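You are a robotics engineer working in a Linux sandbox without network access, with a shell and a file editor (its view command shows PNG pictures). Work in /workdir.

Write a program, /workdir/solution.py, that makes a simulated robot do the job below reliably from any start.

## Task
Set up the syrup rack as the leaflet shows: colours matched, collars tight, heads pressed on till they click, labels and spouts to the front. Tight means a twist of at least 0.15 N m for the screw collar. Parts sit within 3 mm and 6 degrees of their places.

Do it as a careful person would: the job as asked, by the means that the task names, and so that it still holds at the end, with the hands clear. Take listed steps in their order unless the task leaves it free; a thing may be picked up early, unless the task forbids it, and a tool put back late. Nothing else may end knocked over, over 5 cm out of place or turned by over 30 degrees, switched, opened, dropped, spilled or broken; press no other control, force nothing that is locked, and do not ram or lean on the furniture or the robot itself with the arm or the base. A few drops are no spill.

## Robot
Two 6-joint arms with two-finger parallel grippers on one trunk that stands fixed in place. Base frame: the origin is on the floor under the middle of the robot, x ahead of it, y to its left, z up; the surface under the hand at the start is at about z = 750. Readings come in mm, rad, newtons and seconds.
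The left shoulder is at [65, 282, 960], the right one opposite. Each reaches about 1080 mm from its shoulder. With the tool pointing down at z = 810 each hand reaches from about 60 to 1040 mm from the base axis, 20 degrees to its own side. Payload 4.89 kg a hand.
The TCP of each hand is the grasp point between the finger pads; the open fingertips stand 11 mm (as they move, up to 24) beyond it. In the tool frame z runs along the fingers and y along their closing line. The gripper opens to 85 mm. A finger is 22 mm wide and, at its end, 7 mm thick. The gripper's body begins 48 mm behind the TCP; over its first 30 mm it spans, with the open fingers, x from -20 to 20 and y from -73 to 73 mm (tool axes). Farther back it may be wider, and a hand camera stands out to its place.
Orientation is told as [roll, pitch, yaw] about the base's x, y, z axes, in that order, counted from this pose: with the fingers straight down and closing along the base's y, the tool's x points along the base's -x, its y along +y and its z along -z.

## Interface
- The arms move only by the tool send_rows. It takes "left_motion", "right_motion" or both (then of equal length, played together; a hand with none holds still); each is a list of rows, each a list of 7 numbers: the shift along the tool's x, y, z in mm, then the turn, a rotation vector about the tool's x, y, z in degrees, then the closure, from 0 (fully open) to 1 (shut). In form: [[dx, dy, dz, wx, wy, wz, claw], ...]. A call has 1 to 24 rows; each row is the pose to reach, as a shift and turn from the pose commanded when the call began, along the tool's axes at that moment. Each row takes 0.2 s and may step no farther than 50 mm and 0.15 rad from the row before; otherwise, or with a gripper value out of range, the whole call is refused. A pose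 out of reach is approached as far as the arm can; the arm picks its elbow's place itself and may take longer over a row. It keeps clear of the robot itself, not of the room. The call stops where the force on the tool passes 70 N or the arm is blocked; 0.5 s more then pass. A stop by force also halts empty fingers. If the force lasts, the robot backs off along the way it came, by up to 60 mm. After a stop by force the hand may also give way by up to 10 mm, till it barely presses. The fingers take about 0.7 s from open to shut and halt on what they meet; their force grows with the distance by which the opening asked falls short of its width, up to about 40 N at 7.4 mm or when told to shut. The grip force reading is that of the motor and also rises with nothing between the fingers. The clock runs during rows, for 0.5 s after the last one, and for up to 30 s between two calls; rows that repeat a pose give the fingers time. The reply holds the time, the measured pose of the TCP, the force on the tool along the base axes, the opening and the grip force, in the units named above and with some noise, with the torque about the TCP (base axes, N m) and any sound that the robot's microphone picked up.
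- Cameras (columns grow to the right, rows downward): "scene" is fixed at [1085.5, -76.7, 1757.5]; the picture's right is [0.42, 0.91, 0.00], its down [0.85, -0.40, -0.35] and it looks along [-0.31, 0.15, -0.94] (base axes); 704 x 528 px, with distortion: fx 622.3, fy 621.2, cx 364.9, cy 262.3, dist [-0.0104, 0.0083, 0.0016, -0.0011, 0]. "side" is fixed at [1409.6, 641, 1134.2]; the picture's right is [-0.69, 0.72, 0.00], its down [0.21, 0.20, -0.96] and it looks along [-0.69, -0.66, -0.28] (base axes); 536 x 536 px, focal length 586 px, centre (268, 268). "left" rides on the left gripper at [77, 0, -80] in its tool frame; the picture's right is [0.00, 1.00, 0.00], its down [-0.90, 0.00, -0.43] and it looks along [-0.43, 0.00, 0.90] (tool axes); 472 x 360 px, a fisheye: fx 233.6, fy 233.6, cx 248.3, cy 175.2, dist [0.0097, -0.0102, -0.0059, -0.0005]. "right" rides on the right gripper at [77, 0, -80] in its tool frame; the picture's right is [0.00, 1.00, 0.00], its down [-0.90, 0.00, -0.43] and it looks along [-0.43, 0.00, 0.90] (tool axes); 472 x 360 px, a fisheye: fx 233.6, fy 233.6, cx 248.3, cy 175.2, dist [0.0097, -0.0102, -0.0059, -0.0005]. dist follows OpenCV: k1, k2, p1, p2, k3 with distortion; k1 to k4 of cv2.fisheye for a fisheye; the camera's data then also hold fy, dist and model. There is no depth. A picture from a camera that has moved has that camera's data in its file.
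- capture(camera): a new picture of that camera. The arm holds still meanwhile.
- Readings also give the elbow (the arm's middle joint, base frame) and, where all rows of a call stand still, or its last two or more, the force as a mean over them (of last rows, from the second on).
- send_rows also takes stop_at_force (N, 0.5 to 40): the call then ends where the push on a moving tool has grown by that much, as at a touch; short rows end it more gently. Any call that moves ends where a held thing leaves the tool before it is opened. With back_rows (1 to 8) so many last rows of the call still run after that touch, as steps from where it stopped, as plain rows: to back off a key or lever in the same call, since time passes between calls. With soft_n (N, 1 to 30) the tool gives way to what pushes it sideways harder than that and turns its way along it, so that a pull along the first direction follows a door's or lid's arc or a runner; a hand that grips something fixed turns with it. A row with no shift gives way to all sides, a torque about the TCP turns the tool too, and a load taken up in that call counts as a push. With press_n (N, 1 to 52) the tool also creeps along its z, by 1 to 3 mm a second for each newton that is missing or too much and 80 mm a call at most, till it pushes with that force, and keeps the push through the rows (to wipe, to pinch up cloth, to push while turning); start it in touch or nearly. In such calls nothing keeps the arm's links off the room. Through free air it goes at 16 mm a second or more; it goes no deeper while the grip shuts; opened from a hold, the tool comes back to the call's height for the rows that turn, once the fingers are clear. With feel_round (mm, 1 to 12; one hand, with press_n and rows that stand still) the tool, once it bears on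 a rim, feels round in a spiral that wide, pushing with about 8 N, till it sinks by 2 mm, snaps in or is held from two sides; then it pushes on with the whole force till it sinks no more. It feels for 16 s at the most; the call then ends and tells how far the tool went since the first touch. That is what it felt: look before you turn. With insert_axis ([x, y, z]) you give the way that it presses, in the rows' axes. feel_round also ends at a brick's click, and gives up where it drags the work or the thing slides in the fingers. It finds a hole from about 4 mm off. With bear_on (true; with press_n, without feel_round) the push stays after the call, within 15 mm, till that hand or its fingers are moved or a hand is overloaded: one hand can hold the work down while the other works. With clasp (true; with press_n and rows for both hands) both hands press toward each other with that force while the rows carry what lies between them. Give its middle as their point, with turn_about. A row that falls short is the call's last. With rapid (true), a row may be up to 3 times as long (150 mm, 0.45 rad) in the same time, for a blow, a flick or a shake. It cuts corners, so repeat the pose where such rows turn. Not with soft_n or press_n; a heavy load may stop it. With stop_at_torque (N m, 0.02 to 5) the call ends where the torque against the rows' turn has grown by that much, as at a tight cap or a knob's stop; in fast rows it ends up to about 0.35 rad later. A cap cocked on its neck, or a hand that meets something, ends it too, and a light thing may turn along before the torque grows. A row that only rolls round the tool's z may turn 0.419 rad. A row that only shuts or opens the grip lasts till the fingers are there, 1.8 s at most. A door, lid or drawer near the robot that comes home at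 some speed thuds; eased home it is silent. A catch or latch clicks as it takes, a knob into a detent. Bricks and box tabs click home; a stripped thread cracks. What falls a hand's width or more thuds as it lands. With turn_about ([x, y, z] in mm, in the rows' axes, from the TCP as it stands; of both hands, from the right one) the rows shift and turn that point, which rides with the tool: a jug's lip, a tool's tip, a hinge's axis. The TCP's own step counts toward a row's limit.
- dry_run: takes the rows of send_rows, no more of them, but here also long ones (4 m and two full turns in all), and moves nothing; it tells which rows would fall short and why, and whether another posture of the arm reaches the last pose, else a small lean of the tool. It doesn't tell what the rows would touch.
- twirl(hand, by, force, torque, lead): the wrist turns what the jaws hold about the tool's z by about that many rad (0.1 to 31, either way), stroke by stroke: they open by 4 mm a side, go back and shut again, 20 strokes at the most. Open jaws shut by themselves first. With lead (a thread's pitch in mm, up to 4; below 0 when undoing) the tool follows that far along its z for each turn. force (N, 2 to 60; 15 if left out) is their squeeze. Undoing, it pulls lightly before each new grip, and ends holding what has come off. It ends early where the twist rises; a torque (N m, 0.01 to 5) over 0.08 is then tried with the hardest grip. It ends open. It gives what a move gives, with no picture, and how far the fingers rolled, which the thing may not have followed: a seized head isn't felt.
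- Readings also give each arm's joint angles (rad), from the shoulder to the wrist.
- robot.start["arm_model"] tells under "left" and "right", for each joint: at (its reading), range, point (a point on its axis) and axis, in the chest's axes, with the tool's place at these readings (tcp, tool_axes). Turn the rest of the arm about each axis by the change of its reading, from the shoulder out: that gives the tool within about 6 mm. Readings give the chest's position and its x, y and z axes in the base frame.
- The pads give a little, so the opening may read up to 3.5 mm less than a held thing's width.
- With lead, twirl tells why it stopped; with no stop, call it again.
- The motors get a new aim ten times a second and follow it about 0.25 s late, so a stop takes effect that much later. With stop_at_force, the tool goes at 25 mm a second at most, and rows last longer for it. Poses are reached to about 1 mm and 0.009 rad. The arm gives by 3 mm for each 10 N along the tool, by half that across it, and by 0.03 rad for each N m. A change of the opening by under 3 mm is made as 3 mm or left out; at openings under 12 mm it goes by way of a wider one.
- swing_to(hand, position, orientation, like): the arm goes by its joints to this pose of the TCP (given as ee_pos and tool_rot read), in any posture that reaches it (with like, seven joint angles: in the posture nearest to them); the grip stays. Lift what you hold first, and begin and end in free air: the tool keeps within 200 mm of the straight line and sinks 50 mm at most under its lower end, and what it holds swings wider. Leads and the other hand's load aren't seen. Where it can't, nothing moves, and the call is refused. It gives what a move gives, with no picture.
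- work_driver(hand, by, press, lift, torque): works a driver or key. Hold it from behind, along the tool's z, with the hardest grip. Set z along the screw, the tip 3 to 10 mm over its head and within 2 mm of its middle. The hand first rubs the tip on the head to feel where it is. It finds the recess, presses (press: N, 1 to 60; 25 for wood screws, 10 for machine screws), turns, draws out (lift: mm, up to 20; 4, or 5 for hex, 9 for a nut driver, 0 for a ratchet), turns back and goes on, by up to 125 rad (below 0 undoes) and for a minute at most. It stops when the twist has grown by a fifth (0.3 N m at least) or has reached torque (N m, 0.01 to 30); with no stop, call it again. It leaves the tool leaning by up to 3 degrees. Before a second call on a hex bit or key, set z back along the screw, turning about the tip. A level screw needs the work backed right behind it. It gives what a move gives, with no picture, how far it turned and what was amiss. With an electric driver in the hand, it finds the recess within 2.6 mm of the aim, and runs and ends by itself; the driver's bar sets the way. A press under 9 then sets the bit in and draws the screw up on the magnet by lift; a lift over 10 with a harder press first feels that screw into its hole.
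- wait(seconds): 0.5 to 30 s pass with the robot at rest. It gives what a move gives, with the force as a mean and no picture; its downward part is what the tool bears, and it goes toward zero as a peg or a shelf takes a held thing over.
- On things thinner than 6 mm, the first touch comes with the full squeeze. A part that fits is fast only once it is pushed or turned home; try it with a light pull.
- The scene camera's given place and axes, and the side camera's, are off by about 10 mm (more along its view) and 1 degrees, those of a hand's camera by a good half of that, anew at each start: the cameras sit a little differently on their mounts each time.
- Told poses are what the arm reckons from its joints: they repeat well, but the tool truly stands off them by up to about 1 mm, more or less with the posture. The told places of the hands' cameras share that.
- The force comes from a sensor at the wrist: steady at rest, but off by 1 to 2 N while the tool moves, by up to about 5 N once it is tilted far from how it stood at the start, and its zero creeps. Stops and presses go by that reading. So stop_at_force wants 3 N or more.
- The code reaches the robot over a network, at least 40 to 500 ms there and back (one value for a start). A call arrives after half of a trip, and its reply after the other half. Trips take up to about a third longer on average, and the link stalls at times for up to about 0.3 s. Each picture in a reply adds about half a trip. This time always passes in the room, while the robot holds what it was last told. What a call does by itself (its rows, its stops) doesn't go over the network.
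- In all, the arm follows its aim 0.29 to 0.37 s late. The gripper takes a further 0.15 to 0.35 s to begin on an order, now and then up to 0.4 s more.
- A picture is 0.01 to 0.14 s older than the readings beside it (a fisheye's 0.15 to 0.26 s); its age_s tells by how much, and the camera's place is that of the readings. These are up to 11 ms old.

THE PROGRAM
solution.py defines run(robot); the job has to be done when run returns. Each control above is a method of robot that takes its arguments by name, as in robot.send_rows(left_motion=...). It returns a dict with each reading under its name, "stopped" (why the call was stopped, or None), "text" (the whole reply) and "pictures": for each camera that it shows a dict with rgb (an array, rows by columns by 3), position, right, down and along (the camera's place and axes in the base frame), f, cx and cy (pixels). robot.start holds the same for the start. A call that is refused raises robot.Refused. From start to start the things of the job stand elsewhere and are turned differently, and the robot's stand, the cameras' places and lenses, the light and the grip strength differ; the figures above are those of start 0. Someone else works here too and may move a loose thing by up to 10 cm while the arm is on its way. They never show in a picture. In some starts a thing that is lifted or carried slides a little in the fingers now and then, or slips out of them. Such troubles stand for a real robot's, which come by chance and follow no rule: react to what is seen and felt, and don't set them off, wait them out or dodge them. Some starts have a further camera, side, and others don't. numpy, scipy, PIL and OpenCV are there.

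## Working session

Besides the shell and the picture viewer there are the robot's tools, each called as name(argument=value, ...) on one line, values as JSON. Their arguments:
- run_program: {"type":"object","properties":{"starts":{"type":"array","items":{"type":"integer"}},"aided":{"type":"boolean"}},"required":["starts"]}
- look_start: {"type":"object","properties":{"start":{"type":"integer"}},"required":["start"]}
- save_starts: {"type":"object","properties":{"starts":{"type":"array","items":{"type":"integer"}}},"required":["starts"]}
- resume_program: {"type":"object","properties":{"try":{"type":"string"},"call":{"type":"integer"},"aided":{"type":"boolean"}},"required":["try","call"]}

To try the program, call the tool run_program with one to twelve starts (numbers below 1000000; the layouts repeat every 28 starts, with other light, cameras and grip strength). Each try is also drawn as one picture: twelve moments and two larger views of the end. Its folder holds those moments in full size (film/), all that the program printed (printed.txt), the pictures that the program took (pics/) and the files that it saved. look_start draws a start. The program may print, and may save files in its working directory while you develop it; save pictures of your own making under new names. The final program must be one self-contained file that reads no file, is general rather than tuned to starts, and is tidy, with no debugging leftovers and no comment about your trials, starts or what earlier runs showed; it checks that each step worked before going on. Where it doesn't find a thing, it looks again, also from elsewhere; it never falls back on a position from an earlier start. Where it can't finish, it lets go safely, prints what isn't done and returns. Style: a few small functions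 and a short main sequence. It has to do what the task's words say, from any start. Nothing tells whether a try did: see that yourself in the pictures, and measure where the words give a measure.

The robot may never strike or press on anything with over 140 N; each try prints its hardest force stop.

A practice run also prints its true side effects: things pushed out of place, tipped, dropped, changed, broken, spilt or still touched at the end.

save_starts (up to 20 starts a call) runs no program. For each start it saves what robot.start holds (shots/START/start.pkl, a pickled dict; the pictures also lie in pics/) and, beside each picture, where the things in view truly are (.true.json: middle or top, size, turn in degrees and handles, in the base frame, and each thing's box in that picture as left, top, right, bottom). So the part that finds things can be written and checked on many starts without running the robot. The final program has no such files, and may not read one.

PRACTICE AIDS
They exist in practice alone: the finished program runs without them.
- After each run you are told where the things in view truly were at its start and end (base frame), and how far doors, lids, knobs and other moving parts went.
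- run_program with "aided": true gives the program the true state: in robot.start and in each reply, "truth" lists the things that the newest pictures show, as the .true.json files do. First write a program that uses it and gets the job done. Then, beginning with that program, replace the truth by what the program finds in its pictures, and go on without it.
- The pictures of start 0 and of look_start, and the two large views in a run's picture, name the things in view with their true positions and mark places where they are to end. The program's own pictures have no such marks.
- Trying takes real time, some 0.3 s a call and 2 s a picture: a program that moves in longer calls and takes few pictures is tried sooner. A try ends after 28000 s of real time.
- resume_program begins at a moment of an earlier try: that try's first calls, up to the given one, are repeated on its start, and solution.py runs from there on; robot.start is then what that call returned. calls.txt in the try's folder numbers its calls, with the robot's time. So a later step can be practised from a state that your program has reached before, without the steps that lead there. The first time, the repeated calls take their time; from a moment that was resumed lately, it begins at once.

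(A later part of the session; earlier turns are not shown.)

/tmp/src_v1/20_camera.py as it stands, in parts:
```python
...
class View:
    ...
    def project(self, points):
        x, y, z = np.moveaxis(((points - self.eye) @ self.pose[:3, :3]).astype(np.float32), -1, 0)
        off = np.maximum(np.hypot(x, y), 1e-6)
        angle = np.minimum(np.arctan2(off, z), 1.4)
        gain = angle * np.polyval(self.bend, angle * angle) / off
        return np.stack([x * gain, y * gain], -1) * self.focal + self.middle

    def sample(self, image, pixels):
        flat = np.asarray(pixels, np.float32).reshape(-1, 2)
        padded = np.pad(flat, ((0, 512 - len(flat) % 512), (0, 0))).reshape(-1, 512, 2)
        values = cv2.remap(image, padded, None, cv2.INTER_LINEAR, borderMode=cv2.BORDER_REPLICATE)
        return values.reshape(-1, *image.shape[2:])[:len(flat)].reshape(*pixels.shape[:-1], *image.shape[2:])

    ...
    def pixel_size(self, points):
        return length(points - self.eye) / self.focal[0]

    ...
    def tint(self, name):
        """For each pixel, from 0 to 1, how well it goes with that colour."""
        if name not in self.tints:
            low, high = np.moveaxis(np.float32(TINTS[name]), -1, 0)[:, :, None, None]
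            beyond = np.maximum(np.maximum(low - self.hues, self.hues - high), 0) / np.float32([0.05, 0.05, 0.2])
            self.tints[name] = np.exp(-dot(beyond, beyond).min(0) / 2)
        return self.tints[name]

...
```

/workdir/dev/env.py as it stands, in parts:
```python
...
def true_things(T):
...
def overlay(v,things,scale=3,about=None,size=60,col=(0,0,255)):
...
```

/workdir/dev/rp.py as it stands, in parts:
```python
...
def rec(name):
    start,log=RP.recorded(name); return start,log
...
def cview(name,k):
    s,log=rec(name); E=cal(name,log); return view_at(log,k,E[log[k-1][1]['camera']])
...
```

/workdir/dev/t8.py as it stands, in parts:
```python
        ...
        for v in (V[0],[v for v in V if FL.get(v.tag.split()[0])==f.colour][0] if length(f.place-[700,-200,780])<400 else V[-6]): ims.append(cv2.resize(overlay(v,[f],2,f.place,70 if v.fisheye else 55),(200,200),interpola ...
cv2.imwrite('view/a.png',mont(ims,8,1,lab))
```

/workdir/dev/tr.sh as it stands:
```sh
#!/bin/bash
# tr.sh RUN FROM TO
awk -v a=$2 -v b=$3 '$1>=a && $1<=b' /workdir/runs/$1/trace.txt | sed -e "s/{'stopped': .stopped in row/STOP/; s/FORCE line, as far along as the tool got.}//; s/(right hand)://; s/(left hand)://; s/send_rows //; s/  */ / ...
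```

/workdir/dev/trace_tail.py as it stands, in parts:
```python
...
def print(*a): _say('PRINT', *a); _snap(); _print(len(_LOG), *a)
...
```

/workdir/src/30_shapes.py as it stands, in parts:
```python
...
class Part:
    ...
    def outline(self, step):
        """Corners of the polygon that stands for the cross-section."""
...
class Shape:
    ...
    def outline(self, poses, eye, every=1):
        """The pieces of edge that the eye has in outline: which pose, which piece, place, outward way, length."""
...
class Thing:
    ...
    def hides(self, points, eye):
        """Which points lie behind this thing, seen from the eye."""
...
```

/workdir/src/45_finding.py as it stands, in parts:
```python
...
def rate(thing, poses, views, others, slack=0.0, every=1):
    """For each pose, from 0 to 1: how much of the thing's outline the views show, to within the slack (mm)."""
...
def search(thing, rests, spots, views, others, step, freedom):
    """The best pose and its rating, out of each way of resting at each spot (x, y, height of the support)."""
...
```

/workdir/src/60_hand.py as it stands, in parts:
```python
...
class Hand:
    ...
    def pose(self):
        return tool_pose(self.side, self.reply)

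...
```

```bash
cd /workdir && grep -h 'check_hold' runs/015_*/trace.txt | awk '{print}' | sed 's/  */ /g' | python3 -c "
import sys,re,numpy as np
rows=[]
for l in sys.stdin:
    m=re.search(r'-> (\S+) \((\S+) (\S+) (\S+) h(\S+) t(\S+)\).*err\[(.*?)\] true h(\S+) t(\S+) hold \[(.*?)\]',l)
    if not m: continue
    z=float(m[4]); e=[float(x) for x in m[7].split()]; h=[float(x) for x in m[10].split()]
    if np.abs(e).max()>1.7: print(l.strip()[:170])
"; echo; dev/tr.sh 015_start67 375 480 170 | grep -v '^... lower'
```

```text
97 check_hold right -> 0.67 (809.8 26.7 936.8 h-126.7 t0.2) err[ 1.8 -0.3 -0.2] true h-127.0 t0 hold [-0.17 1.21 33.51 -0.26 -0.09 90.35]
125 check_hold right -> 0.68 (765.6 -30.9 940.2 h-126.6 t0.3) err[ 0.6 -0.9 3.2] true h-129.0 t0 hold [ 0.31 0.86 29.19 -0.23 -0.18 0.09]
144 check_hold right -> 0.69 (722.5 -88.0 939.1 h-126.8 t0.3) err[ 0.5 -0. 3.1] true h-128.0 t0 hold [-1.19 -0.35 29.32 0.15 0.2 -0.11]
160 check_hold left -> 0.29 (741.7 260.0 888.0 h27.8 t0.0) err[-3.3 -0. -0. ] true h90.0 t1 hold [ 0.04 2.19 19.41 -5.17 -9.16 60.17]
163 check_hold left -> 0.46 (808.9 27.4 1045.7 h22.7 t0.1) err[-3.1 0.4 -0.3] true h85.0 t1 hold [-0.04 2.39 19.47 -5.15 -9.2 60.17]
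178 check_hold left -> 0.14 (805.0 35.9 905.5 h23.8 t0.0) err[-6. 5.8 -0.5] true h86.0 t1 hold [ -1.45 1.1 19.34 -5.23 9.32 -59.84]
181 check_hold left -> 0.46 (805.1 27.5 1049.4 h-37.1 t0.3) err[-0.2 7.5 3.4] true h25.0 t1 hold [ -2.12 -1.44 15.67 -5.1 9.39 -59.85]
195 check_hold left -> 0.33 (741.1 332.1 888.0 h-0.2 t0.0) err[-2.8 0.1 -0. ] true h90.0 t1 hold [ 0.03 2.01 19.5 0.16 0.29 90.13]
199 check_hold left -> 0.61 (765.4 -30.7 1042.4 h-126.8 t0.2) err[ 1.5 0.4 -2.6] true h-36.0 t1 hold [ 0.14 1.19 21.62 0.25 0.23 90.13]
214 check_hold left -> 0.26 (739.9 187.6 888.0 h-30.4 t0.0) err[-3. -0.4 -0. ] true h90.0 t1 hold [ -0.11 1.99 19.41 -0.06 0.09 120.23]
218 check_hold left -> 0.54 (723.3 -87.9 1044.7 h-126.9 t0.1) err[ 0.3 2. -1.3] true h-6.0 t1 hold [ -0.04 1.86 21.11 -0. 0.05 120.23]
312 check_hold left -> 0.15 (827.2 330.1 768.5 h88.8 t0.0) err[ 0.2 -2.2 -0.5] true h90.0 t0 hold [ 0.89 0.69 21.8 -0.07 -0.11 64.95]
349 check_hold left -> 0.63 (764.2 -28.8 997.5 h-128.4 t0.1) err[-1.8 0.9 -1.5] true h-128.0 t0 hold [ 0.9 1.07 23.33 0.28 0.02 119.11]
383 check_hold left -> 0.56 (721.2 -86.9 945.6 h-128.4 t0.1) err[-1.8 0.8 -1.4] true h-129.0 t0 hold [ -0.08 1.6 23.72 0.31 -0.11 119.13]
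100 check_hold right -> 0.31 (635.9 -511.8 773.6 h-158.9 t89.6) err[-1.1 0.2 -2.4] true h118.0 t91 hold [ 7.49 -0.17 45.19 0.38 15.07 -0.23]
130 check_hold right -> 0.46 (799.3 -482.5 775.9 h53.3 t91.6) err[0.3 4.5 0.9] true h8.0 t90 hold [ 3.14 1.05 20.52 0.03 29.81 -0.02]
181 check_hold right -> 0.66 (684.1 -156.5 934.1 h52.8 t0.4) err[-1.9 0.5 -1.9] true h52.0 t0 hold [-0.69 1.26 34.42 0.29 -0.32 90.05]
195 check_hold right -> 0.53 (591.5 -510.2 819.0 h3.4 t0.2) err[-0.5 1.8 0. ] true h1.0 t0 hold [ 0.37 1. 32.19 -0.14 0.07 0.13]
199 check_hold right -> 0.44 (729.4 -98.7 934.5 h52.6 t0.2) err[-1.6 1.3 -3.5] true h50.0 t0 hold [ 0.47 1.07 35.17 -0.05 0.01 0.12]
213 check_hold right -> 0.19 (798.4 -490.2 819.0 h-3.2 t0.1) err[ 0.4 1.8 -0. ] true h-2.0 t0 hold [-0.14 0.36 32.41 0.17 0.09 -0.11]
217 check_hold right -> 0.20 (772.2 -40.8 926.1 h52.1 t0.0) err[-1.8 1.2 6.1] true h52.0 t0 hold [-0.07 0.97 42.28 0.14 0.1 -0.09]
250 check_hold left -> 0.28 (692.9 232.3 888.0 h18.3 t0.0) err[-2.1 0.3 -0. ] true h90.0 t1 hold [ -0.04 -1.26 19.53 -9.25 7.28 -105.03]
270 check_hold right -> 0.25 (692.1 87.8 888.0 h7.2 t0.0) err[-1.9 -0.2 -0. ] true h90.0 t0 hold [ 0.51 1.18 19.81 0.34 0.18 89.93]
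273 check_hold right -> 0.47 (771.8 -41.7 1046.5 h52.6 t0.2) err[-1.1 -1.8 0.5] true h135.0 t0 hold [ 0.4 1.89 19.13 0.31 0.18 89.93]
294 check_hold left -> 0.31 (687.2 -158.9 966.8 h52.5 t0.1) err[ 1.2 -1.9 -5.2] true h142.0 t0 hold [ 0.59 -1.61 16.38 -0.03 -0.24 14.81]
319 check_hold left -> 0.59 (728.2 -98.6 966.6 h52.6 t0.0) err[-1.8 -0.6 0.6] true h142.0 t0 hold [-0.88 0.86 16.33 0.26 0.24 15.04]
354 check_hold left -> 0.66 (771.9 -41.0 968.1 h52.1 t0.2) err[-2.1 -1. 2.1] true h156.0 t0 hold [-0.16 1.78 14.6 -0.04 -0.12 30.16]
367 check_hold left -> 0.74 (861.0 87.7 766.0 h-3.7 t0.0) err[-2. -0.3 -0. ] true h101.0 t0 hold [ 0.8 1.04 17.42 -0.28 0.41 44.88]
511 check_hold left -> 0.47 (771.1 -40.8 999.5 h51.5 t0.4) err[-1.9 0.5 -1.5] true h51.0 t4 hold [ 1.35 -0.75 22.16 -8.96 7.81 -102.95]
51 check_hold right -> 0.73 (731.2 -287.0 774.8 h163.6 t89.7) err[ 1.2 -2. -1.2] true h159.0 t90 hold [ 5.3 2.13 20.05 0. 45.44 0.14]
120 check_hold right -> 0.66 (770.6 -25.9 938.0 h98.4 t0.4) err[-0.4 -1.9 -0. ] true h96.0 t0 hold [ 0.88 0.9 32.12 -0.08 -0.12 0.11]
158 check_hold right -> 0.28 (750.7 117.2 936.0 h98.4 t0.1) err[-1.3 -1.8 -0. ] true h99.0 t0 hold [ 1.39 0.86 33.23 0.26 -0.05 -0. ]
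174 check_hold left -> 0.12 (692.8 359.6 888.0 h-5.2 t0.0) err[-2.2 -0.4 -0. ] true h90.0 t1 hold [-0.71 1.41 19.4 -0.49 0.31 89.82]
179 check_hold left -> 0.38 (771.0 -23.3 1047.6 h98.5 t0.2) err[ 1.1 -0.2 2.6] true h-166.0 t1 hold [-0.67 -0.62 16.18 -0.47 0.31 89.82]
216 check_hold left -> 0.57 (750.7 117.2 1043.7 h98.6 t0.3) err[ 1.4 -0.8 -2.3] true h-165.0 t0 hold [ 0.23 -0.52 21.06 0.12 0.36 -90.43]
231 check_hold left -> 0.82 (874.6 435.9 766.0 h3.6 t0.0) err[-0.4 -2.1 0. ] true h35.0 t0 hold [ -0.64 -0.57 17.59 0.19 0.02 -105.06]
50 check_hold right -> 0.69 (925.4 -79.7 823.3 h141.4 t9.9) err[ 1.4 -2.7 -0.7] true h141.0 t9 hold [ -8.94 1.91 31.19 -11.77 -11.95 89.44]
152 check_hold right -> 0.45 (961.4 -186.8 825.0 h-100.3 t0.1) err[ 2.4 -0.8 0. ] true h-99.0 t0 hold [ 6.89 -0.44 32.02 12.16 11.96 89.29]
181 check_hold right -> 0.40 (735.8 59.1 933.1 h91.1 t0.2) err[-0.2 1.1 -1.9] true h92.0 t0 hold [-1.13 0.13 33.94 0.25 -0.38 -0.03]
200 check_hold right -> 0.30 (735.7 129.9 936.0 h91.2 t0.3) err[-0.3 -0.1 -2. ] true h93.0 t0 hold [ 1.06 0.72 34.5 -0.08 0.23 0.09]
221 check_hold left -> 0.44 (738.5 -13.3 1048.0 h121.5 t0.1) err[ 1.6 -0.4 3. ] true h-150.0 t0 hold [ 0.26 0.26 15.49 -0.01 0.17 89.87]
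237 check_hold left -> 0.10 (741.7 431.0 888.0 h-17.6 t0.0) err[-3.3 -1. -0. ] true h90.0 t1 hold [ -0.75 1.7 18.61 0.03 0.17 105.22]
242 check_hold left -> 0.37 (735.7 58.5 1047.9 h91.4 t0.2) err[ 1.6 -2.4 1.9] true h-161.0 t1 hold [ -0.84 2.11 16.27 0.08 0.08 105.22]
259 check_hold left -> 0.62 (735.1 130.3 1043.3 h91.1 t0.3) err[ 0.8 -0.6 -2.7] true h-173.0 t0 hold [ 0.16 -0.56 20.96 0.24 -0.14 -89.98]
324 check_hold left -> 0.82 (913.9 287.0 766.0 h-5.4 t0.0) err[-0.1 -2. 0. ] true h90.0 t0 hold [ -0.67 0.81 17.3 0.72 -0.01 -120.12]
385 check_hold left -> 0.61 (827.9 285.3 766.0 h92.3 t0.0) err[-2.1 -2.1 -2. ] true h91.0 t0 hold [ -0.83 0.97 22.24 -0.31 0.53 115.94]
388 check_hold left -> 0.55 (736.1 59.2 999.4 h91.6 t0.2) err[-1.9 -1.4 -2.6] true h90.0 t0 hold [ -0.85 0.73 21.74 -0.32 0.53 115.64]
402 check_hold left -> 0.59 (827.7 285.0 766.0 h94.3 t0.0) err[-2.3 -2. -2. ] true h93.0 t1 hold [ -1.23 0.62 22.85 -0.12 -0.06 116.43]
405 check_hold left -> 0.59 (736.3 57.8 998.6 h92.0 t0.2) err[-1.7 -1.7 -2.4] true h90.0 t1 hold [ -1.24 0.44 23.32 -0.12 -0.07 115.96]
419 check_hold left -> 0.63 (828.4 284.9 766.0 h94.5 t0.0) err[-1.7 -2. -2. ] true h93.0 t1 hold [ -0.66 0.93 22.34 -0.23 -0.14 116.23]
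422 check_hold left -> 0.60 (736.1 58.3 998.6 h91.7 t0.0) err[-2. -1.3 -2.4] true h90.0 t1 hold [ -0.67 0.99 21.8 -0.24 -0.15 115.8 ]
436 check_hold left -> 0.61 (827.6 284.6 766.0 h94.5 t0.0) err[-1.4 -2.3 -3. ] true h93.0 t0 hold [ -1.13 0.73 22.55 0.18 -0.04 116.6 ]
439 check_hold left -> 0.60 (735.0 57.2 997.2 h91.2 t0.1) err[-2. -1.5 -2.8] true h89.0 t0 hold [ -1.11 0.73 22.79 0.17 -0.05 116.67]
452 check_hold left -> 0.62 (828.5 283.8 766.0 h95.2 t0.0) err[-1.5 -1.9 -3. ] true h94.0 t1 hold [ -0.95 0.76 22.34 -0.36 -0.38 116.17]
455 check_hold left -> 0.58 (736.0 58.6 999.3 h91.3 t0.1) err[-2. -1.1 -2.7] true h90.0 t1 hold [ -0.94 0.54 22.14 -0.36 -0.38 115.86]
469 check_hold left -> 0.60 (828.3 283.2 766.0 h96.0 t0.0) err[-1.8 -2.3 -3. ] true h94.0 t1 hold [ -0.72 0.87 22.44 0.25 0.32 116.05]
472 check_hold left -> 0.58 (734.7 58.9 999.0 h91.4 t0.2) err[-2.3 -1.7 -2. ] true h89.0 t1 hold [ -0.71 0.76 22.06 0.25 0.31 115.84]
486 check_hold left -> 0.61 (828.0 283.3 766.0 h97.8 t0.0) err[-2.1 -1.8 -3. ] true h97.0 t1 hold [ -2.03 0.51 22.94 0.03 -0.14 115.7 ]
489 check_hold left -> 0.56 (736.1 56.7 997.6 h91.8 t0.1) err[-1.9 -1.8 -2.4] true h90.0 t1 hold [ -2.02 0.74 23.04 0.02 -0.14 115.47]
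121 check_hold right -> 0.67 (725.7 -76.4 939.8 h87.4 t0.6) err[-1.3 0.6 1.8] true h87.0 t0 hold [ 0.55 1.15 30.35 -0.11 -0.3 -0.05]
138 check_hold right -> 0.44 (728.1 -5.6 933.3 h87.3 t0.1) err[-0.9 0.4 -3.7] true h87.0 t0 hold [ 0.35 0.5 35.97 0.12 -0.13 0.03]
157 check_hold right -> 0.21 (730.0 66.7 932.2 h87.5 t0.2) err[-0. 0.7 -4.8] true h89.0 t0 hold [-0.06 0.21 37.06 0.08 -0.04 -0.09]
185 check_hold right -> 0.25 (790.1 -510.7 819.0 h89.6 t0.0) err[-1.9 2.3 -0. ] true h88.0 t0 hold [-1.75 1.82 32.5 -0.36 0.29 0.27]
189 check_hold right -> 0.33 (734.2 67.4 930.6 h87.5 t0.4) err[-0.8 2.4 -6.4] true h86.0 t0 hold [-1.59 0.82 38.95 -0.38 0.27 0.28]
216 check_hold right -> 0.25 (790.3 -508.2 819.0 h91.4 t0.1) err[-1.7 1.8 0. ] true h89.0 t0 hold [-1.11 1.09 32. 0.19 0.02 -0.02]
220 check_hold right -> 0.24 (727.7 66.6 934.2 h87.9 t0.1) err[-1.3 0.6 -2.8] true h86.0 t0 hold [-1.06 0.98 35.12 0.18 0. -0.02]
491 check_hold left -> 0.37 (722.6 325.1 768.5 h127.1 t0.0) err[ 1.8 1.5 -0.5] true h128.0 t0 hold [ 1.13 -0.77 22.1 0. -0.26 90.38]
495 check_hold left -> 0.42 (726.1 -75.9 998.4 h89.4 t0.3) err[2.1 0.9 0.4] true h88.0 t0 hold [ 1.12 -1.37 21.62 0. -0.26 88.72]
502 check_hold left -> 0.47 (726.9 -74.9 947.9 h87.4 t0.4) err[2.9 1.5 0.9] true h87.0 t0 hold [ 1.13 -1.17 21.01 -0.02 -0.26 89.05]
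518 check_hold left -> 0.54 (729.3 188.5 766.0 h92.3 t0.0) err[-0.7 1.1 -2. ] true h90.0 t0 hold [ -1.12 -0.87 22.48 -0.29 0.07 115.92]
534 check_hold left -> 0.60 (729.3 188.8 766.0 h92.6 t0.0) err[-0.8 0.5 -3. ] true h91.0 t1 hold [ -2.61 -0.69 21.96 -0.55 -0.33 116.36]
537 check_hold left -> 0.54 (727.6 -3.8 998.7 h87.7 t0.4) err[-1.4 0.6 -3.3] true h86.0 t1 hold [ -2.62 -0.93 22.48 -0.56 -0.33 116.22]
550 check_hold left -> 0.57 (729.2 188.2 766.0 h92.7 t0.0) err[-0.9 0.9 -3. ] true h90.0 t1 hold [ -1.41 -0.91 22.18 0.01 0.18 115.71]
553 check_hold left -> 0.58 (726.9 -4.5 997.3 h87.7 t0.1) err[-1.1 0.9 -2.7] true h85.0 t1 hold [ -1.39 -1.01 22.68 -0. 0.18 115.87]
566 check_hold left -> 0.57 (729.4 188.8 766.0 h92.3 t0.0) err[-0.6 1.4 -3. ] true h90.0 t0 hold [ -1.14 -1.07 21.88 -0.16 -0.09 116.3 ]
569 check_hold left -> 0.56 (727.5 -4.2 999.2 h87.1 t0.4) err[-0.5 1.1 -2.7] true h86.0 t0 hold [ -1.18 -1.18 21.85 -0.17 -0.08 117.01]
582 check_hold left -> 0.56 (729.5 188.5 766.0 h92.8 t0.1) err[-0.5 1.2 -3. ] true h91.0 t1 hold [ -0.25 -1.03 21.18 0.37 -0.48 116.69]
585 check_hold left -> 0.56 (728.9 -4.8 998.6 h87.5 t0.2) err[-1.1 0.6 -2.5] true h86.0 t1 hold [ -0.27 -1.05 20.84 0.36 -0.48 116.88]
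599 check_hold left -> 0.56 (728.4 188.2 766.0 h94.0 t0.1) err[-0.7 1.2 -3. ] true h91.0 t0 hold [ -1.02 -1.33 21.69 0.2 -0.26 116.3 ]
602 check_hold left -> 0.54 (726.9 -5.6 998.4 h87.0 t0.1) err[-1.1 0.7 -2.6] true h85.0 t1 hold [ -1.05 -1.07 21.52 0.18 -0.28 116.66]
623 check_hold left -> 0.52 (726.4 -4.5 945.3 h88.0 t0.2) err[-0.6 1. -2.7] true h85.0 t1 hold [ -1.06 -1.06 21.32 0.18 -0.28 116.18]
639 check_hold left -> 0.62 (729.1 260.5 766.1 h91.9 t0.0) err[-0.9 0.9 -1.9] true h90.0 t0 hold [ -0.98 -0.63 22.2 -0.01 -0. 116.84]
642 check_hold left -> 0.62 (729.2 69.1 999.4 h88.4 t0.3) err[-0.8 0.7 -2.6] true h86.0 t0 hold [ -1.02 -1.06 22.2 -0.01 -0.01 116.32]
656 check_hold left -> 0.64 (729.0 261.1 766.1 h90.5 t0.0) err[-1. 1.2 -1.9] true h89.0 t0 hold [ -0.65 -0.96 21.79 -0.53 -0.08 116.9 ]
659 check_hold left -> 0.58 (730.6 67.7 998.7 h87.9 t0.5) err[-0.4 1.2 -2.4] true h86.0 t1 hold [ -0.67 -0.99 21.36 -0.54 -0.08 116.47]
681 check_hold left -> 0.52 (728.6 68.8 944.9 h87.6 t0.4) err[-0.4 1.2 -2.1] true h85.0 t0 hold [ -0.68 -0.82 21.36 -0.55 -0.05 116.33]
51 check_hold right -> 0.85 (591.6 -327.1 777.0 h83.0 t88.9) err[-1.4 -4.1 2. ] true h30.0 t90 hold [ 3.81 0.98 18.78 -69.11 0.72 -166.19]
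78 check_hold right -> 0.53 (747.6 -336.2 775.4 h-7.0 t89.2) err[ 1.6 -4.2 0.4] true h5.0 t90 hold [15.29 0.89 41.67 0.19 29.72 -0.19]
109 check_hold right -> 0.57 (787.5 52.1 931.4 h173.6 t0.2) err[-0.5 -1.9 0.4] true h174.0 t0 hold [-1.1 1.74 35.42 0.23 0.31 0.03]
127 check_hold right -> 0.73 (715.6 59.6 931.6 h174.0 t0.4) err[-0.4 -0.4 2.6] true h174.0 t1 hold [ 0.5 -0.16 35.7 0.04 0.04 -179.92]
144 check_hold right -> 0.46 (642.2 67.4 937.4 h173.8 t0.4) err[ 0.2 -1.6 3.4] true h174.0 t0 hold [-0.23 0.87 31.7 0.07 0.02 -0.04]
160 check_hold left -> 0.22 (641.5 305.6 888.0 h10.2 t0.0) err[-3.5 -4.4 -0. ] true h90.0 t2 hold [-0.28 1.69 19.5 -0.42 -0.37 75.2 ]
164 check_hold left -> 0.50 (785.4 53.5 1048.0 h173.4 t0.3) err[2.3 3.7 3. ] true h-105.0 t1 hold [-0.27 -0.1 16.09 -0.28 -0.5 75.2 ]
197 check_hold left -> 0.51 (714.5 60.4 1043.0 h173.5 t0.3) err[-1.8 0.5 -1. ] true h-92.0 t0 hold [ -0.44 1.41 19.91 0.01 0.04 -89.71]
283 check_hold left -> 0.50 (642.7 70.3 969.2 h173.6 t0.2) err[0.7 0.3 2.2] true h-97.0 t0 hold [ 0.62 -0.41 15.44 0.15 0.06 45.05]
310 check_hold left -> 0.34 (785.2 53.4 998.2 h176.0 t0.3) err[-1.8 0.3 -0.8] true h175.0 t0 hold [ 1.14 1.12 23.46 -0.36 -0.07 -107.04]
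51 check_hold right -> 0.27 (712.0 -56.7 788.2 h-94.3 t77.4) FACES? err[ 2. -0.7 0.2] true h-97.0 t77 hold [-22.79 1.4 22.45 -0.12 -44.55 0.13]
193 check_hold left -> 0.23 (647.0 308.0 888.0 h1.3 t0.0) err[ 2. -2. -0.] true h90.0 t0 hold [-0.17 -2.64 18.71 0.19 -0.02 89.9 ]
196 check_hold left -> 0.44 (645.5 48.1 1048.7 h-9.1 t0.4) err[ 0.4 -2.2 2.7] true h79.0 t0 hold [-0.16 -0.25 16.72 0.17 0. 89.9 ]
319 check_hold left -> 0.33 (730.5 378.5 768.5 h89.7 t0.0) err[ 1.5 -2.6 -0.5] true h91.0 t2 hold [ 0.44 1.43 22.4 0.1 0.15 64.56]
373 check_hold left -> 0.48 (735.8 240.6 768.5 h74.0 t0.1) err[ 2.3 -1.3 0.5] true h83.0 t23 hold [-0.18 1.42 23.7 0.46 -0.36 65.67]
377 check_hold left -> 0.51 (718.2 35.4 999.9 h-9.0 t0.2) err[-1. -2.4 1.9] true h0.0 t23 hold [-0.17 1.19 21.87 0.46 -0.36 65.38]
499 check_hold left -> 0.52 (736.1 239.1 768.5 h70.0 t0.1) err[ 3.2 -1.7 0.5] true h80.0 t19 hold [ 1.21 0.3 22.68 -0.05 -0.03 65.7 ]
503 check_hold left -> 0.53 (717.4 35.1 1000.1 h-6.8 t0.3) err[-1.3 -2.8 2. ] true h0.0 t18 hold [ 1.23 1.15 20.7 -0.06 -0.02 63.33]
679 check_hold right -> 0.42 (718.0 33.0 938.5 h-1.7 t0.0) err[-0.4 -2. -1.5] true h-3.0 t9 hold [ 1.1 0.22 22.09 0.21 -0.22 88.75]
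696 check_hold right -> 0.41 (719.0 33.9 938.5 h-1.9 t0.0) err[-0.4 -2.1 -1.5] true h-3.0 t8 hold [ 0.94 0. 22.39 -0.16 -0.14 88.94]
87 check_hold right -> 0.30 (769.7 -466.2 819.0 h29.7 t0.1) err[-1.3 1.8 0. ] true h30.0 t0 hold [ 0.59 0.58 32. 0.57 -0.11 -0.05]
91 check_hold right -> 0.63 (627.6 -13.7 938.8 h-7.1 t0.4) err[-1.4 1.3 2.8] true h-7.0 t0 hold [ 0.49 0.65 28.61 0.57 -0.27 -0.05]
109 check_hold right -> 0.51 (699.7 -20.2 940.5 h-6.9 t0.3) err[-1.3 1.8 2.5] true h-9.0 t0 hold [-0.32 1.1 29.21 -0.08 -0.37 -0.11]
123 check_hold right -> 0.29 (717.1 -271.0 825.0 h-154.1 t0.0) err[-0.9 2. -0. ] true h-156.0 t0 hold [ -0.39 0.76 31.81 0.12 -0. 180.01]
162 check_hold left -> 0.41 (698.1 -23.0 1044.3 h-6.7 t0.1) err[ 0.2 -2. 0.3] true h73.0 t0 hold [ 0.95 -0.19 18.27 0.2 -0.3 75.15]
275 check_hold left -> 0.33 (731.1 329.2 768.5 h90.7 t0.0) err[ 2.1 -1.6 -0.5] true h90.0 t0 hold [ 0.04 0.95 22.1 -0.04 0.17 61.99]
279 check_hold left -> 0.44 (630.4 -15.5 999.6 h-7.9 t0.4) err[-1.5 -2.4 0.7] true h-7.0 t0 hold [ 0.11 -0.31 20.96 -0.05 0.16 63.28]
291 check_hold left -> 0.54 (628.6 -16.4 949.1 h-8.0 t0.3) err[-1.4 -2.3 1.1] true h-6.0 t0 hold [ 0.21 -0.27 20.71 -0.06 0.15 64.4 ]
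306 check_hold left -> 0.61 (732.2 185.8 768.5 h91.7 t0.0) err[ 2.2 -0.8 0.5] true h91.0 t0 hold [ 0.47 1.59 22. 0.06 -0.13 116.56]
327 check_hold left -> 0.51 (737.6 184.8 768.5 h81.7 t0.0) err[ 5.4 -0.2 1.5] true h76.0 t18 hold [ 1.69 1.42 23.1 -0.01 -0.02 117.63]
332 check_hold left -> 0.57 (704.0 -24.8 1002.0 h-5.2 t0.1) err[ 1.7 -5.8 5. ] true h-12.0 t17 hold [ 1.77 0.13 20.3 -0.02 -0.03 116.18]
348 check_hold left -> 0.51 (733.0 181.8 768.5 h83.5 t0.0) err[ 0.9 -1.8 1.5] true h74.0 t20 hold [ -2.75 0.23 22.81 0.47 0.12 115.47]
411 check_hold left -> 0.54 (733.5 177.2 768.5 h81.2 t0.0) err[ 0.3 -1.9 0.5] true h71.0 t22 hold [ -1.94 0.1 23.17 -0.02 0.04 116.36]
431 check_hold left -> 0.57 (736.8 175.5 768.5 h81.3 t0.0) err[ 3.6 -3.6 0.5] true h71.0 t20 hold [ 0.78 2.34 22.27 0.07 0.17 115.32]
436 check_hold left -> 0.60 (703.1 -24.3 999.1 h-8.0 t0.5) err[-0.8 -3.2 1.1] true h-17.0 t20 hold [ 0.81 -0.04 21.65 0.08 0.15 116.44]
70 check_hold right -> 0.50 (796.3 -164.0 779.3 h116.2 t90.7) err[ 2.3 -0. 1.3] true h87.0 t93 hold [-30.77 0.24 16.02 -0. -75.26 -0.09]
104 check_hold right -> 0.56 (674.1 52.2 933.2 h-47.1 t0.2) err[ 1.1 -1.8 0.2] true h-47.0 t0 hold [-0.6 -0.18 35.79 0.22 -0.46 -0.19]
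123 check_hold right -> 0.55 (723.3 -0.5 939.9 h-47.4 t0.2) err[0.3 0.5 3.9] true h-47.0 t0 hold [ -1.1 -0.68 29.51 0.52 0.04 179.86]
144 check_hold right -> 0.22 (772.3 -53.9 924.8 h-47.6 t0.4) err[ 1.3 0.1 -7.2] true h-48.0 t0 hold [ -0.59 -1.16 45.52 -0.41 0.72 -179.99]
251 check_hold left -> 0.85 (817.8 260.1 766.0 h1.3 t0.0) err[1.8 0.1 0. ] true h90.0 t0 hold [ -0.04 0.37 16.99 -0.02 0.1 -14.73]
254 check_hold left -> 0.62 (674.9 54.9 967.5 h-47.6 t0.3) err[ 1.9 -1.1 -0.5] true h41.0 t0 hold [ -0.05 1.54 17.3 -0.02 0.09 -14.73]
278 check_hold left -> 0.62 (723.8 -2.3 965.4 h-47.3 t0.2) err[ 1.8 -0.3 0.4] true h39.0 t0 hold [ 0.01 1.44 15.98 0.02 -0.14 -15.05]
317 check_hold left -> 0.83 (817.1 181.2 766.0 h3.3 t0.0) err[2.1 0.2 0. ] true h96.0 t0 hold [ -0.46 0.3 17.09 -0.1 -0.14 -15.18]
320 check_hold left -> 0.72 (771.1 -54.6 965.5 h-47.3 t0.2) err[ 2.1 -0.6 -0.5] true h45.0 t0 hold [ -0.44 1.41 17.33 -0.09 -0.15 -15.18]
342 check_hold left -> 0.40 (732.2 330.3 768.5 h90.3 t0.0) err[ 2.2 -1.7 -0.5] true h90.0 t0 hold [ 0.43 0.82 21.89 0.05 0.32 62.49]
346 check_hold left -> 0.54 (675.0 49.2 1001.2 h-49.8 t0.0) err[-1.7 -0.8 3.2] true h-48.0 t0 hold [ 0.46 -0.46 19.09 0.05 0.31 64.71]
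436 check_hold left -> 0.57 (671.2 49.6 950.8 h-48.0 t0.4) err[-2.3 -0.7 2.7] true h-46.0 t0 hold [ 0.52 -0.42 19. 0.04 0.3 65.12]
450 check_hold left -> 0.59 (730.1 185.5 765.9 h91.7 t0.0) err[-0.9 -1.1 -2.1] true h91.0 t0 hold [ -1.53 1.07 22.08 -0.35 -0.37 116.28]
496 check_hold left -> 0.26 (848.8 274.2 768.5 h151.8 t0.0) err[5.4 2.5 2.5] true h74.0 t90 hold [ -1.39 2.09 21.79 -0.09 0.09 101.55]
500 check_hold left -> 0.38 (719.7 -0.1 995.5 h-37.9 t0.2) err[-5.9 -0.1 0.5] true h-126.0 t90 hold [-1.39 4.74 23.86 -0.1 0.1 91.44]
625 check_hold left -> 0.25 (846.5 275.4 768.5 h129.8 t0.0) err[3.3 1.4 4.5] true h49.0 t91 hold [ -0.6 -1.61 22.29 -0.11 0.08 103.57]
50 check_hold right -> 0.54 (800.9 -474.8 776.2 h-5.0 t90.7) FACES? err[-0.1 3.2 1.2] true h-5.0 t90 hold [ 4.83 0.21 23.63 -23.21 23.64 -87.81]
125 check_hold right -> 0.15 (718.2 -312.4 825.0 h133.2 t0.0) err[ 0.2 -2.4 -0. ] true h132.0 t0 hold [ 1.86 1.01 31.61 0.14 -0.18 0.18]
129 check_hold right -> 0.35 (720.6 -95.4 931.7 h60.9 t0.4) err[-1.4 -1.4 -4.3] true h60.0 t0 hold [ 1.83 0.5 36.3 0.14 -0.18 0.19]
161 check_hold right -> 0.32 (719.7 -95.1 934.1 h61.5 t0.1) err[-1.3 -1.1 -2.9] true h60.0 t0 hold [ 1.96 0.6 34.91 -0.18 -0.01 -0.02]
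178 check_hold right -> 0.27 (755.3 -31.2 933.0 h60.5 t0.3) err[-0.7 -0.2 -4. ] true h61.0 t0 hold [-0.32 0.47 35.79 -0.3 -0.17 0.14]
195 check_hold left -> 0.15 (691.6 159.8 888.0 h-3.5 t0.0) err[-3.4 -0.2 -0. ] true h90.0 t1 hold [-0.22 2.28 20.45 7.7 7.87 89.73]
255 check_hold left -> 0.62 (683.2 -157.5 966.7 h60.7 t0.1) err[-1.8 -0.5 0.7] true h151.0 t0 hold [-0.38 1.96 15.97 -0.12 -0.02 15.12]
281 check_hold left -> 0.60 (720.0 -93.0 967.4 h61.0 t0.3) err[-2. 0. 0.4] true h147.0 t0 hold [-0.59 1.49 15.99 0.18 -0.19 0.02]
306 check_hold left -> 0.74 (753.2 -30.8 966.8 h61.0 t0.1) err[-1.8 -0.8 0.8] true h150.0 t0 hold [ 0.12 1.59 16.12 0.11 0.02 0.12]
50 check_hold right -> 0.35 (676.2 -277.4 773.1 h3.0 t88.9) FACES? err[-1.8 0.6 -1.9] true h15.0 t90 hold [ 15.64 0.56 43.13 -23.32 23.1 -87.68]
186 check_hold left -> 0.52 (779.9 -6.9 1048.3 h137.3 t0.1) err[ 0.8 -1.9 1.3] true h-133.0 t1 hold [-0.81 1.4 18.5 0.4 0.21 89.88]
205 check_hold left -> 0.46 (760.1 61.3 1047.0 h107.7 t0.2) err[ 1.1 -1.6 2. ] true h-150.0 t1 hold [ -0.6 1.5 16.75 -0. 0.22 104.93]
219 check_hold left -> 0.34 (746.2 285.5 888.0 h5.2 t0.0) err[ 0.2 -2.5 0. ] true h90.0 t0 hold [ -0.53 0.45 18.79 -0.04 0.23 -89.54]
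223 check_hold left -> 0.57 (736.3 130.8 1043.0 h107.1 t0.3) err[ 1.3 0.1 -2. ] true h-169.0 t0 hold [ -0.36 -0.37 20.9 -0.16 0.22 -89.54]
238 check_hold left -> 0.74 (915.9 429.7 766.0 h13.1 t0.0) err[ 0.9 -2.3 0. ] true h90.0 t0 hold [ 0.16 0.06 16.89 0.21 0.14 -75.38]
270 check_hold left -> 0.67 (759.1 59.1 967.2 h107.6 t0.1) err[ 0.1 -1.9 1.2] true h-171.0 t0 hold [ -1.19 1.5 15.58 -0.47 -0.27 120.44]
298 check_hold left -> 0.60 (737.3 130.3 968.1 h107.3 t0.2) err[ 0.3 -0.7 2.1] true h-163.0 t0 hold [ -1.17 0.89 15.39 -0.18 0.22 120.19]
319 check_hold left -> 0.57 (845.0 443.6 767.7 h127.6 t0.0) err[ 0.1 -2.8 -0.3] true h128.0 t0 hold [ -1.69 0.9 21.98 -0.09 -0.23 104.15]
52 check_hold right -> 0.36 (960.6 -437.7 774.3 h5.2 t89.2) FACES? err[ 1.6 1.3 -4.7] true h-174.0 t90 hold [ 19.4 -1.26 6.98 -67.73 -52.02 87.89]
129 check_hold right -> 0.45 (797.5 25.7 936.4 h-130.7 t0.3) err[-2.5 -0.3 -0.6] true h-131.0 t0 hold [ 1.01 0.55 32.54 -0.06 0.11 179.97]
162 check_hold right -> 0.30 (875.9 -340.9 825.0 h-161.6 t0.1) err[-3.1 0.1 -0. ] true h-165.0 t0 hold [ 0.32 -0.03 32.12 0.2 0.09 179.99]
165 check_hold right -> 0.28 (704.4 -82.3 935.0 h-131.4 t0.3) err[-2.6 -1.3 -2. ] true h-134.0 t0 hold [ 0.31 0.23 33.91 0.12 0.07 179.99]
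180 check_hold left -> 0.10 (742.6 209.8 888.0 h-5.2 t0.0) err[-2.4 -0.2 -0. ] true h90.0 t0 hold [ 0.11 1.69 19.09 -0.35 0.54 90.43]
218 check_hold left -> 0.18 (740.8 137.7 888.0 h3.6 t0.0) err[-2.2 -0.3 0. ] true h90.0 t0 hold [ 0.15 1.81 19.3 -0.18 0. 89.94]
359 check_hold left -> 0.59 (832.7 131.9 768.5 h84.6 t0.0) err[ 2.6 -1.4 1.5] true h74.0 t21 hold [ 0.62 1.17 22.48 -0.34 -0.04 117.91]

376 find cream head -> 0.31 None UNSURE 
392 find cream head -> 0.34 (433.4 286.2 758.2 h-92.5 t0.0) err[-312.6 -44.2 -9.8] h128.0 t0
392 plan cream head -> left (0.0 0.0 22.0 h62.0 t180.0) (725.4 -76.2 938.5 h87.6 t0.0) (433.4 286.2 758.2 h-92.5 t0.0) err[-312.6 -44.2 -9.8] h128.0 t0
395 confirm left cream head -> 0.34 (432.7 281.7 758.2 h-99.9 t0.0) err[-313.1 -46.9 -9.8] h128.0 t0
399 take cream head -> (432.7 281.7 758.2 h-99.9 t0.0) UNSURE err[-313.1 -46.9 -9.8] h128.0 t0
399 PRINT the fingers did not get the cream head
399 press_head cream
411 find cream head -> 0.33 (432.7 281.7 758.2 h-99.9 t0.0) UNSURE err[-313.1 -46.9 -9.8] h128.0 t0
427 find cream head -> 0.33 (432.7 281.7 758.2 h-99.9 t0.0) UNSURE err[-313.1 -46.9 -9.8] h128.0 t0
443 find cream head -> 0.32 (432.7 281.7 758.2 h-99.9 t0.0) UNSURE err[-313.1 -46.9 -9.8] h128.0 t0
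443 PRINT the cream head is nowhere to be seen
443 press_head cream
453 find cream head -> 0.35 (431.0 279.9 758.4 h16.1 t0.0) err[-297.2 -64.5 -9.6] h128.0 t0
453 plan cream head -> left (0.0 0.0 22.0 h62.0 t180.0) (725.4 -76.2 938.5 h87.6 t0.0) (431.0 279.9 758.4 h16.1 t0.0) err[-297.2 -64.5 -9.6] h128.0 t0
457 confirm left cream head -> 0.37 (433.8 284.3 758.4 h9.9 t0.0) err[-295.8 -60.5 -9.6] h128.0 t0
461 take cream head -> (433.8 284.3 758.4 h9.9 t0.0) UNSURE err[-295.8 -60.5 -9.6] h128.0 t0
461 PRINT the fingers did not get the cream head
461 press_head cream
470 find cream head -> 0.39 (810.9 310.4 768.5 h-178.5 t0.0) err[78.5 -6.6 0.5] h128.0 t0
470 plan cream head -> left (0.0 0.0 22.0 h90.0 t180.0) (725.4 -76.2 938.5 h87.6 t0.0) (810.9 310.4 768.5 h-178.5 t0.0) err[78.5 -6.6 0.5] h128.0 t0
472 confirm left cream head -> (810.9 310.4 768.5 h-178.5 t0.0) UNSURE err[78.5 -6.6 0.5] h128.0 t0
472 take cream head -> (810.9 310.4 768.5 h-178.5 t0.0) UNSURE err[78.5 -6.6 0.5] h128.0 t0
472 PRINT the cream head is not where it was
472 press_head cream
```

```bash
cd /workdir && grep -h 'find cream head' runs/015_*/trace.txt runs/014_*/trace.txt | sed 's/  */ /g' | awk '{printf "%s ", $6}'; echo; cat > /tmp/v.py <<'EOF'
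exec(open('/workdir/dev/rp.py').read())
run='015_start67'; s,log=rec(run)
ks=[k+1 for k,e in enumerate(log) if e[0]=='capture' and (28<k<42 or 460<k<490)]
print(ks)
ims=[]
for k in ks[:15]:
    v=cview(run,k); T=[t for t in true_things(v.truth) if str(t)=='cream head']
    if not T: continue
    a=overlay(v,[],4,T[0].place,40); cv2.putText(a,'%d %.2f'%(k,rate(T[0],T[0].pose[None],[v],[])[0]),(5,20),0,0.7,(0,0,255),2); ims.append(a)
while len(ims)%5: ims.append(ims[0]*0)
cv2.imwrite('view/a.png',np.vstack([np.hstack(ims[i:i+5]) for i in range(0,len(ims),5)]))
EOF
python3 /tmp/v.py
```

```text
[30, 33, 35, 37, 40, 463, 465, 467, 470, 472, 475, 477, 479, 481, 485]
```

View /workdir/view/a.png

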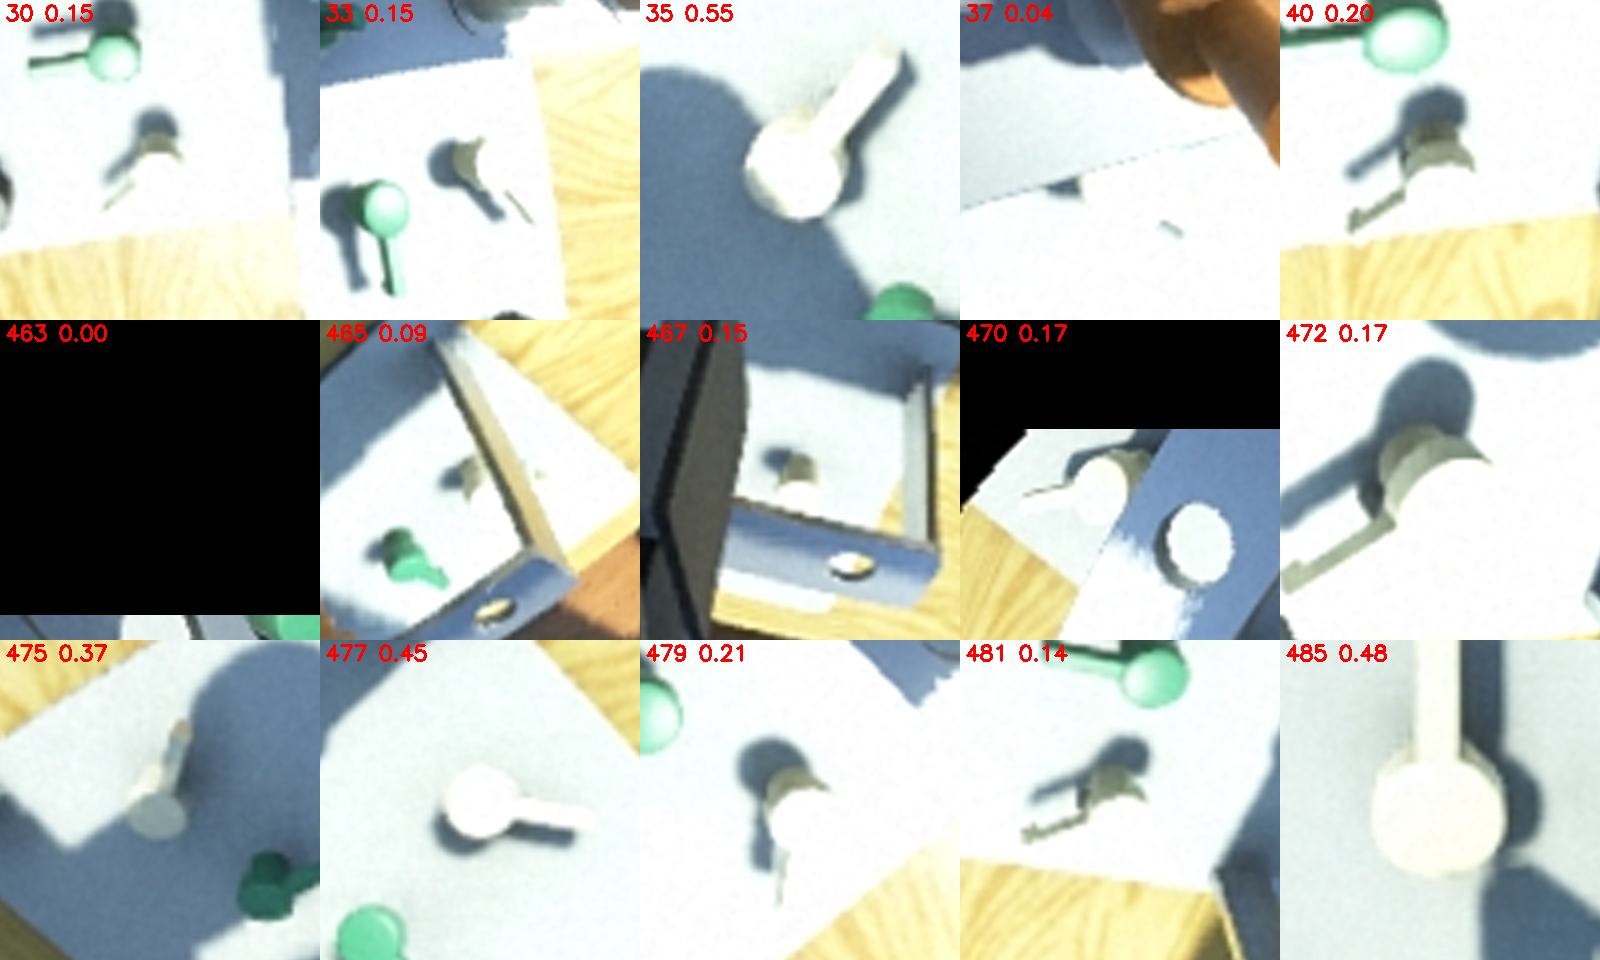

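```bash
cd /workdir && cat > /tmp/v.py <<'EOF'
exec(open('/workdir/dev/rp.py').read())
run='015_start67'
for k in (30,33,40,472,479,481,475,477):
    v=cview(run,k); T=[t for t in true_things(v.truth) if str(t)=='cream head'][0]
    _,piece,p,o,l=T.shape.outline(T.pose[None],v.eye); ok=~T.hides(p,v.eye); p,o=p[ok],o[ok]
    st=o*1.5*v.pixel_size(p)[:,None]; i,u=v.project(p-st),v.project(p+st)
    ci,cu=v.sample(v.smooth,i),v.sample(v.smooth,u); wi,wu=ci.min(1)>245,cu.min(1)>240
    sh=ci.max(1)<215
    print(k,'n',len(p),'both white',(wi&wu).mean().round(2),'inner shaded',sh.mean().round(2),'rgb',np.median(ci[sh],0) if sh.any() else '', 'hue',np.median(v.sample(v.hues,i)[sh],0) if sh.any() else '','tint',np.median(v.sample(v.tint('cream'),i)[sh]) if sh.any() else '','white hue',np.median(v.sample(v.hues,i)[wi],0) if wi.any() else '','outer',np.median(cu,0))
EOF
python3 /tmp/v.py; cat dev/t12.py; ls cache | head -80 | tr '\n' ' '
```

```text
30 n 73 both white 0.41 inner shaded 0.34 rgb [154.11 162.32 143.31] hue [-0.04 -0.25  0.46] tint 0.8400334 white hue [ 0.01 -0.35  0.9 ] outer [239.45 245.25 238.95]
33 n 72 both white 0.42 inner shaded 0.39 rgb [150.47 161.4  142.31] hue [-0.08 -0.27  0.46] tint 0.9410847 white hue [-0.01 -0.37  0.9 ] outer [248.35 250.45 244.55]
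40 n 73 both white 0.22 inner shaded 0.56 rgb [151.94 167.18 146.05] hue [-0.08 -0.27  0.53] tint 0.9832332 white hue [-0.   -0.36  0.93] outer [232.77 229.2  212.12]
472 n 77 both white 0.47 inner shaded 0.44 rgb [150.63 164.81 144.51] hue [-0.07 -0.23  0.35] tint 0.6770631 white hue [ 0.01 -0.34  0.77] outer [240.74 247.55 246.35]
479 n 73 both white 0.42 inner shaded 0.37 rgb [149.69 157.05 139.71] hue [-0.05 -0.25  0.38] tint 0.89698434 white hue [ 0.01 -0.35  0.85] outer [243.51 248.65 246.41]
481 n 79 both white 0.37 inner shaded 0.37 rgb [135.48 150.79 128.85] hue [-0.09 -0.23  0.35] tint 0.70618 white hue [ 0.01 -0.35  0.86] outer [233.88 244.51 234.1 ]
475 n 78 both white 0.0 inner shaded 0.82 rgb [137.99 159.53 157.85] hue [-0.14 -0.35  0.44] tint 1.0 white hue  outer [129.46 151.62 151.52]
477 n 71 both white 0.45 inner shaded 0.0 rgb  hue  tint  white hue [-0.01 -0.36  0.91] outer [238.89 247.9  243.25]
exec(open('/workdir/dev/env.py').read())
for s in ([int(a) for a in sys.argv[2:]] or list(surveys()))[int(sys.argv[1])::2]:
    V,T=views_of(s); TH=true_things(T); SV=[v for v in V if v.tag in('scene','survey')]; S=Scene(); out=[]; t0=time.time()
    for th in S.things:
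        S.find(th,SV+(V[-2:] if th.kind in('head','collar') else []))
        if th.pose is None: out.append('[%s NONE %.2f]'%(th,th.rating)); continue
        tr=min([o for o in TH if (o.kind,o.colour)==(th.kind,th.colour)],key=lambda o:length(o.place-th.place))
        e=length(tr.place-th.place)
        a=heading_of(inv(tr.pose)@th.pose) if th.kind not in('pump','collar') else 0
        if th.kind=='flask':
            if tr.t['tilt']: a=0
            a=np.hypot(a,tilt_of(th.pose)-tr.t['tilt'])
        if e>4 or abs(a)>5 or not th.faces_known and upright(th) or th.rating<.45: out.append('[%s %.0f %.0f r%.2f%s]'%(th,e,a,th.rating,'' if th.faces_known else '?'))
    S.map_room(SV)
    print(s,*out,'%.0fs'%(time.time()-t0),flush=True); pickle.dump(([t.pose for t in S.things],S.room),open(f'cache/found{s}.pkl','wb'))
cal0.pkl cal1.pkl cal10.pkl cal11.pkl cal12.pkl cal13.pkl cal14.pkl cal15.pkl cal16.pkl cal19.pkl cal2.pkl cal20.pkl cal21.pkl cal22.pkl cal23.pkl cal25.pkl cal26.pkl cal27.pkl cal3.pkl cal4.pkl cal5.pkl cal6.pkl cal7.pkl cal8.pkl cal9.pkl cal_014_start29.pkl cal_014_start30.pkl cal_014_start32.pkl cal_014_start33.pkl cal_014_start34.pkl cal_014_start36.pkl cal_014_start37.pkl cal_014_start41.pkl cal_014_start44.pkl cal_014_start45.pkl cal_014_start46.pkl cal_014_start52.pkl cal_015_start63.pkl cal_015_start66.pkl cal_015_start67.pkl cal_015_start68.pkl cal_015_start71.pkl faces0.pkl faces1.pkl found0.pkl found1.pkl found10.pkl found11.pkl found12.pkl found13.pkl found14.pkl found15.pkl found16.pkl found19.pkl found2.pkl found20.pkl found21.pkl found22.pkl found23.pkl found25.pkl found26.pkl found27.pkl found3.pkl found4.pkl found5.pkl found6.pkl found7.pkl found8.pkl found9.pkl hues.pkl pads0.pkl pads1.pkl r0.pkl r1.pkl 
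```

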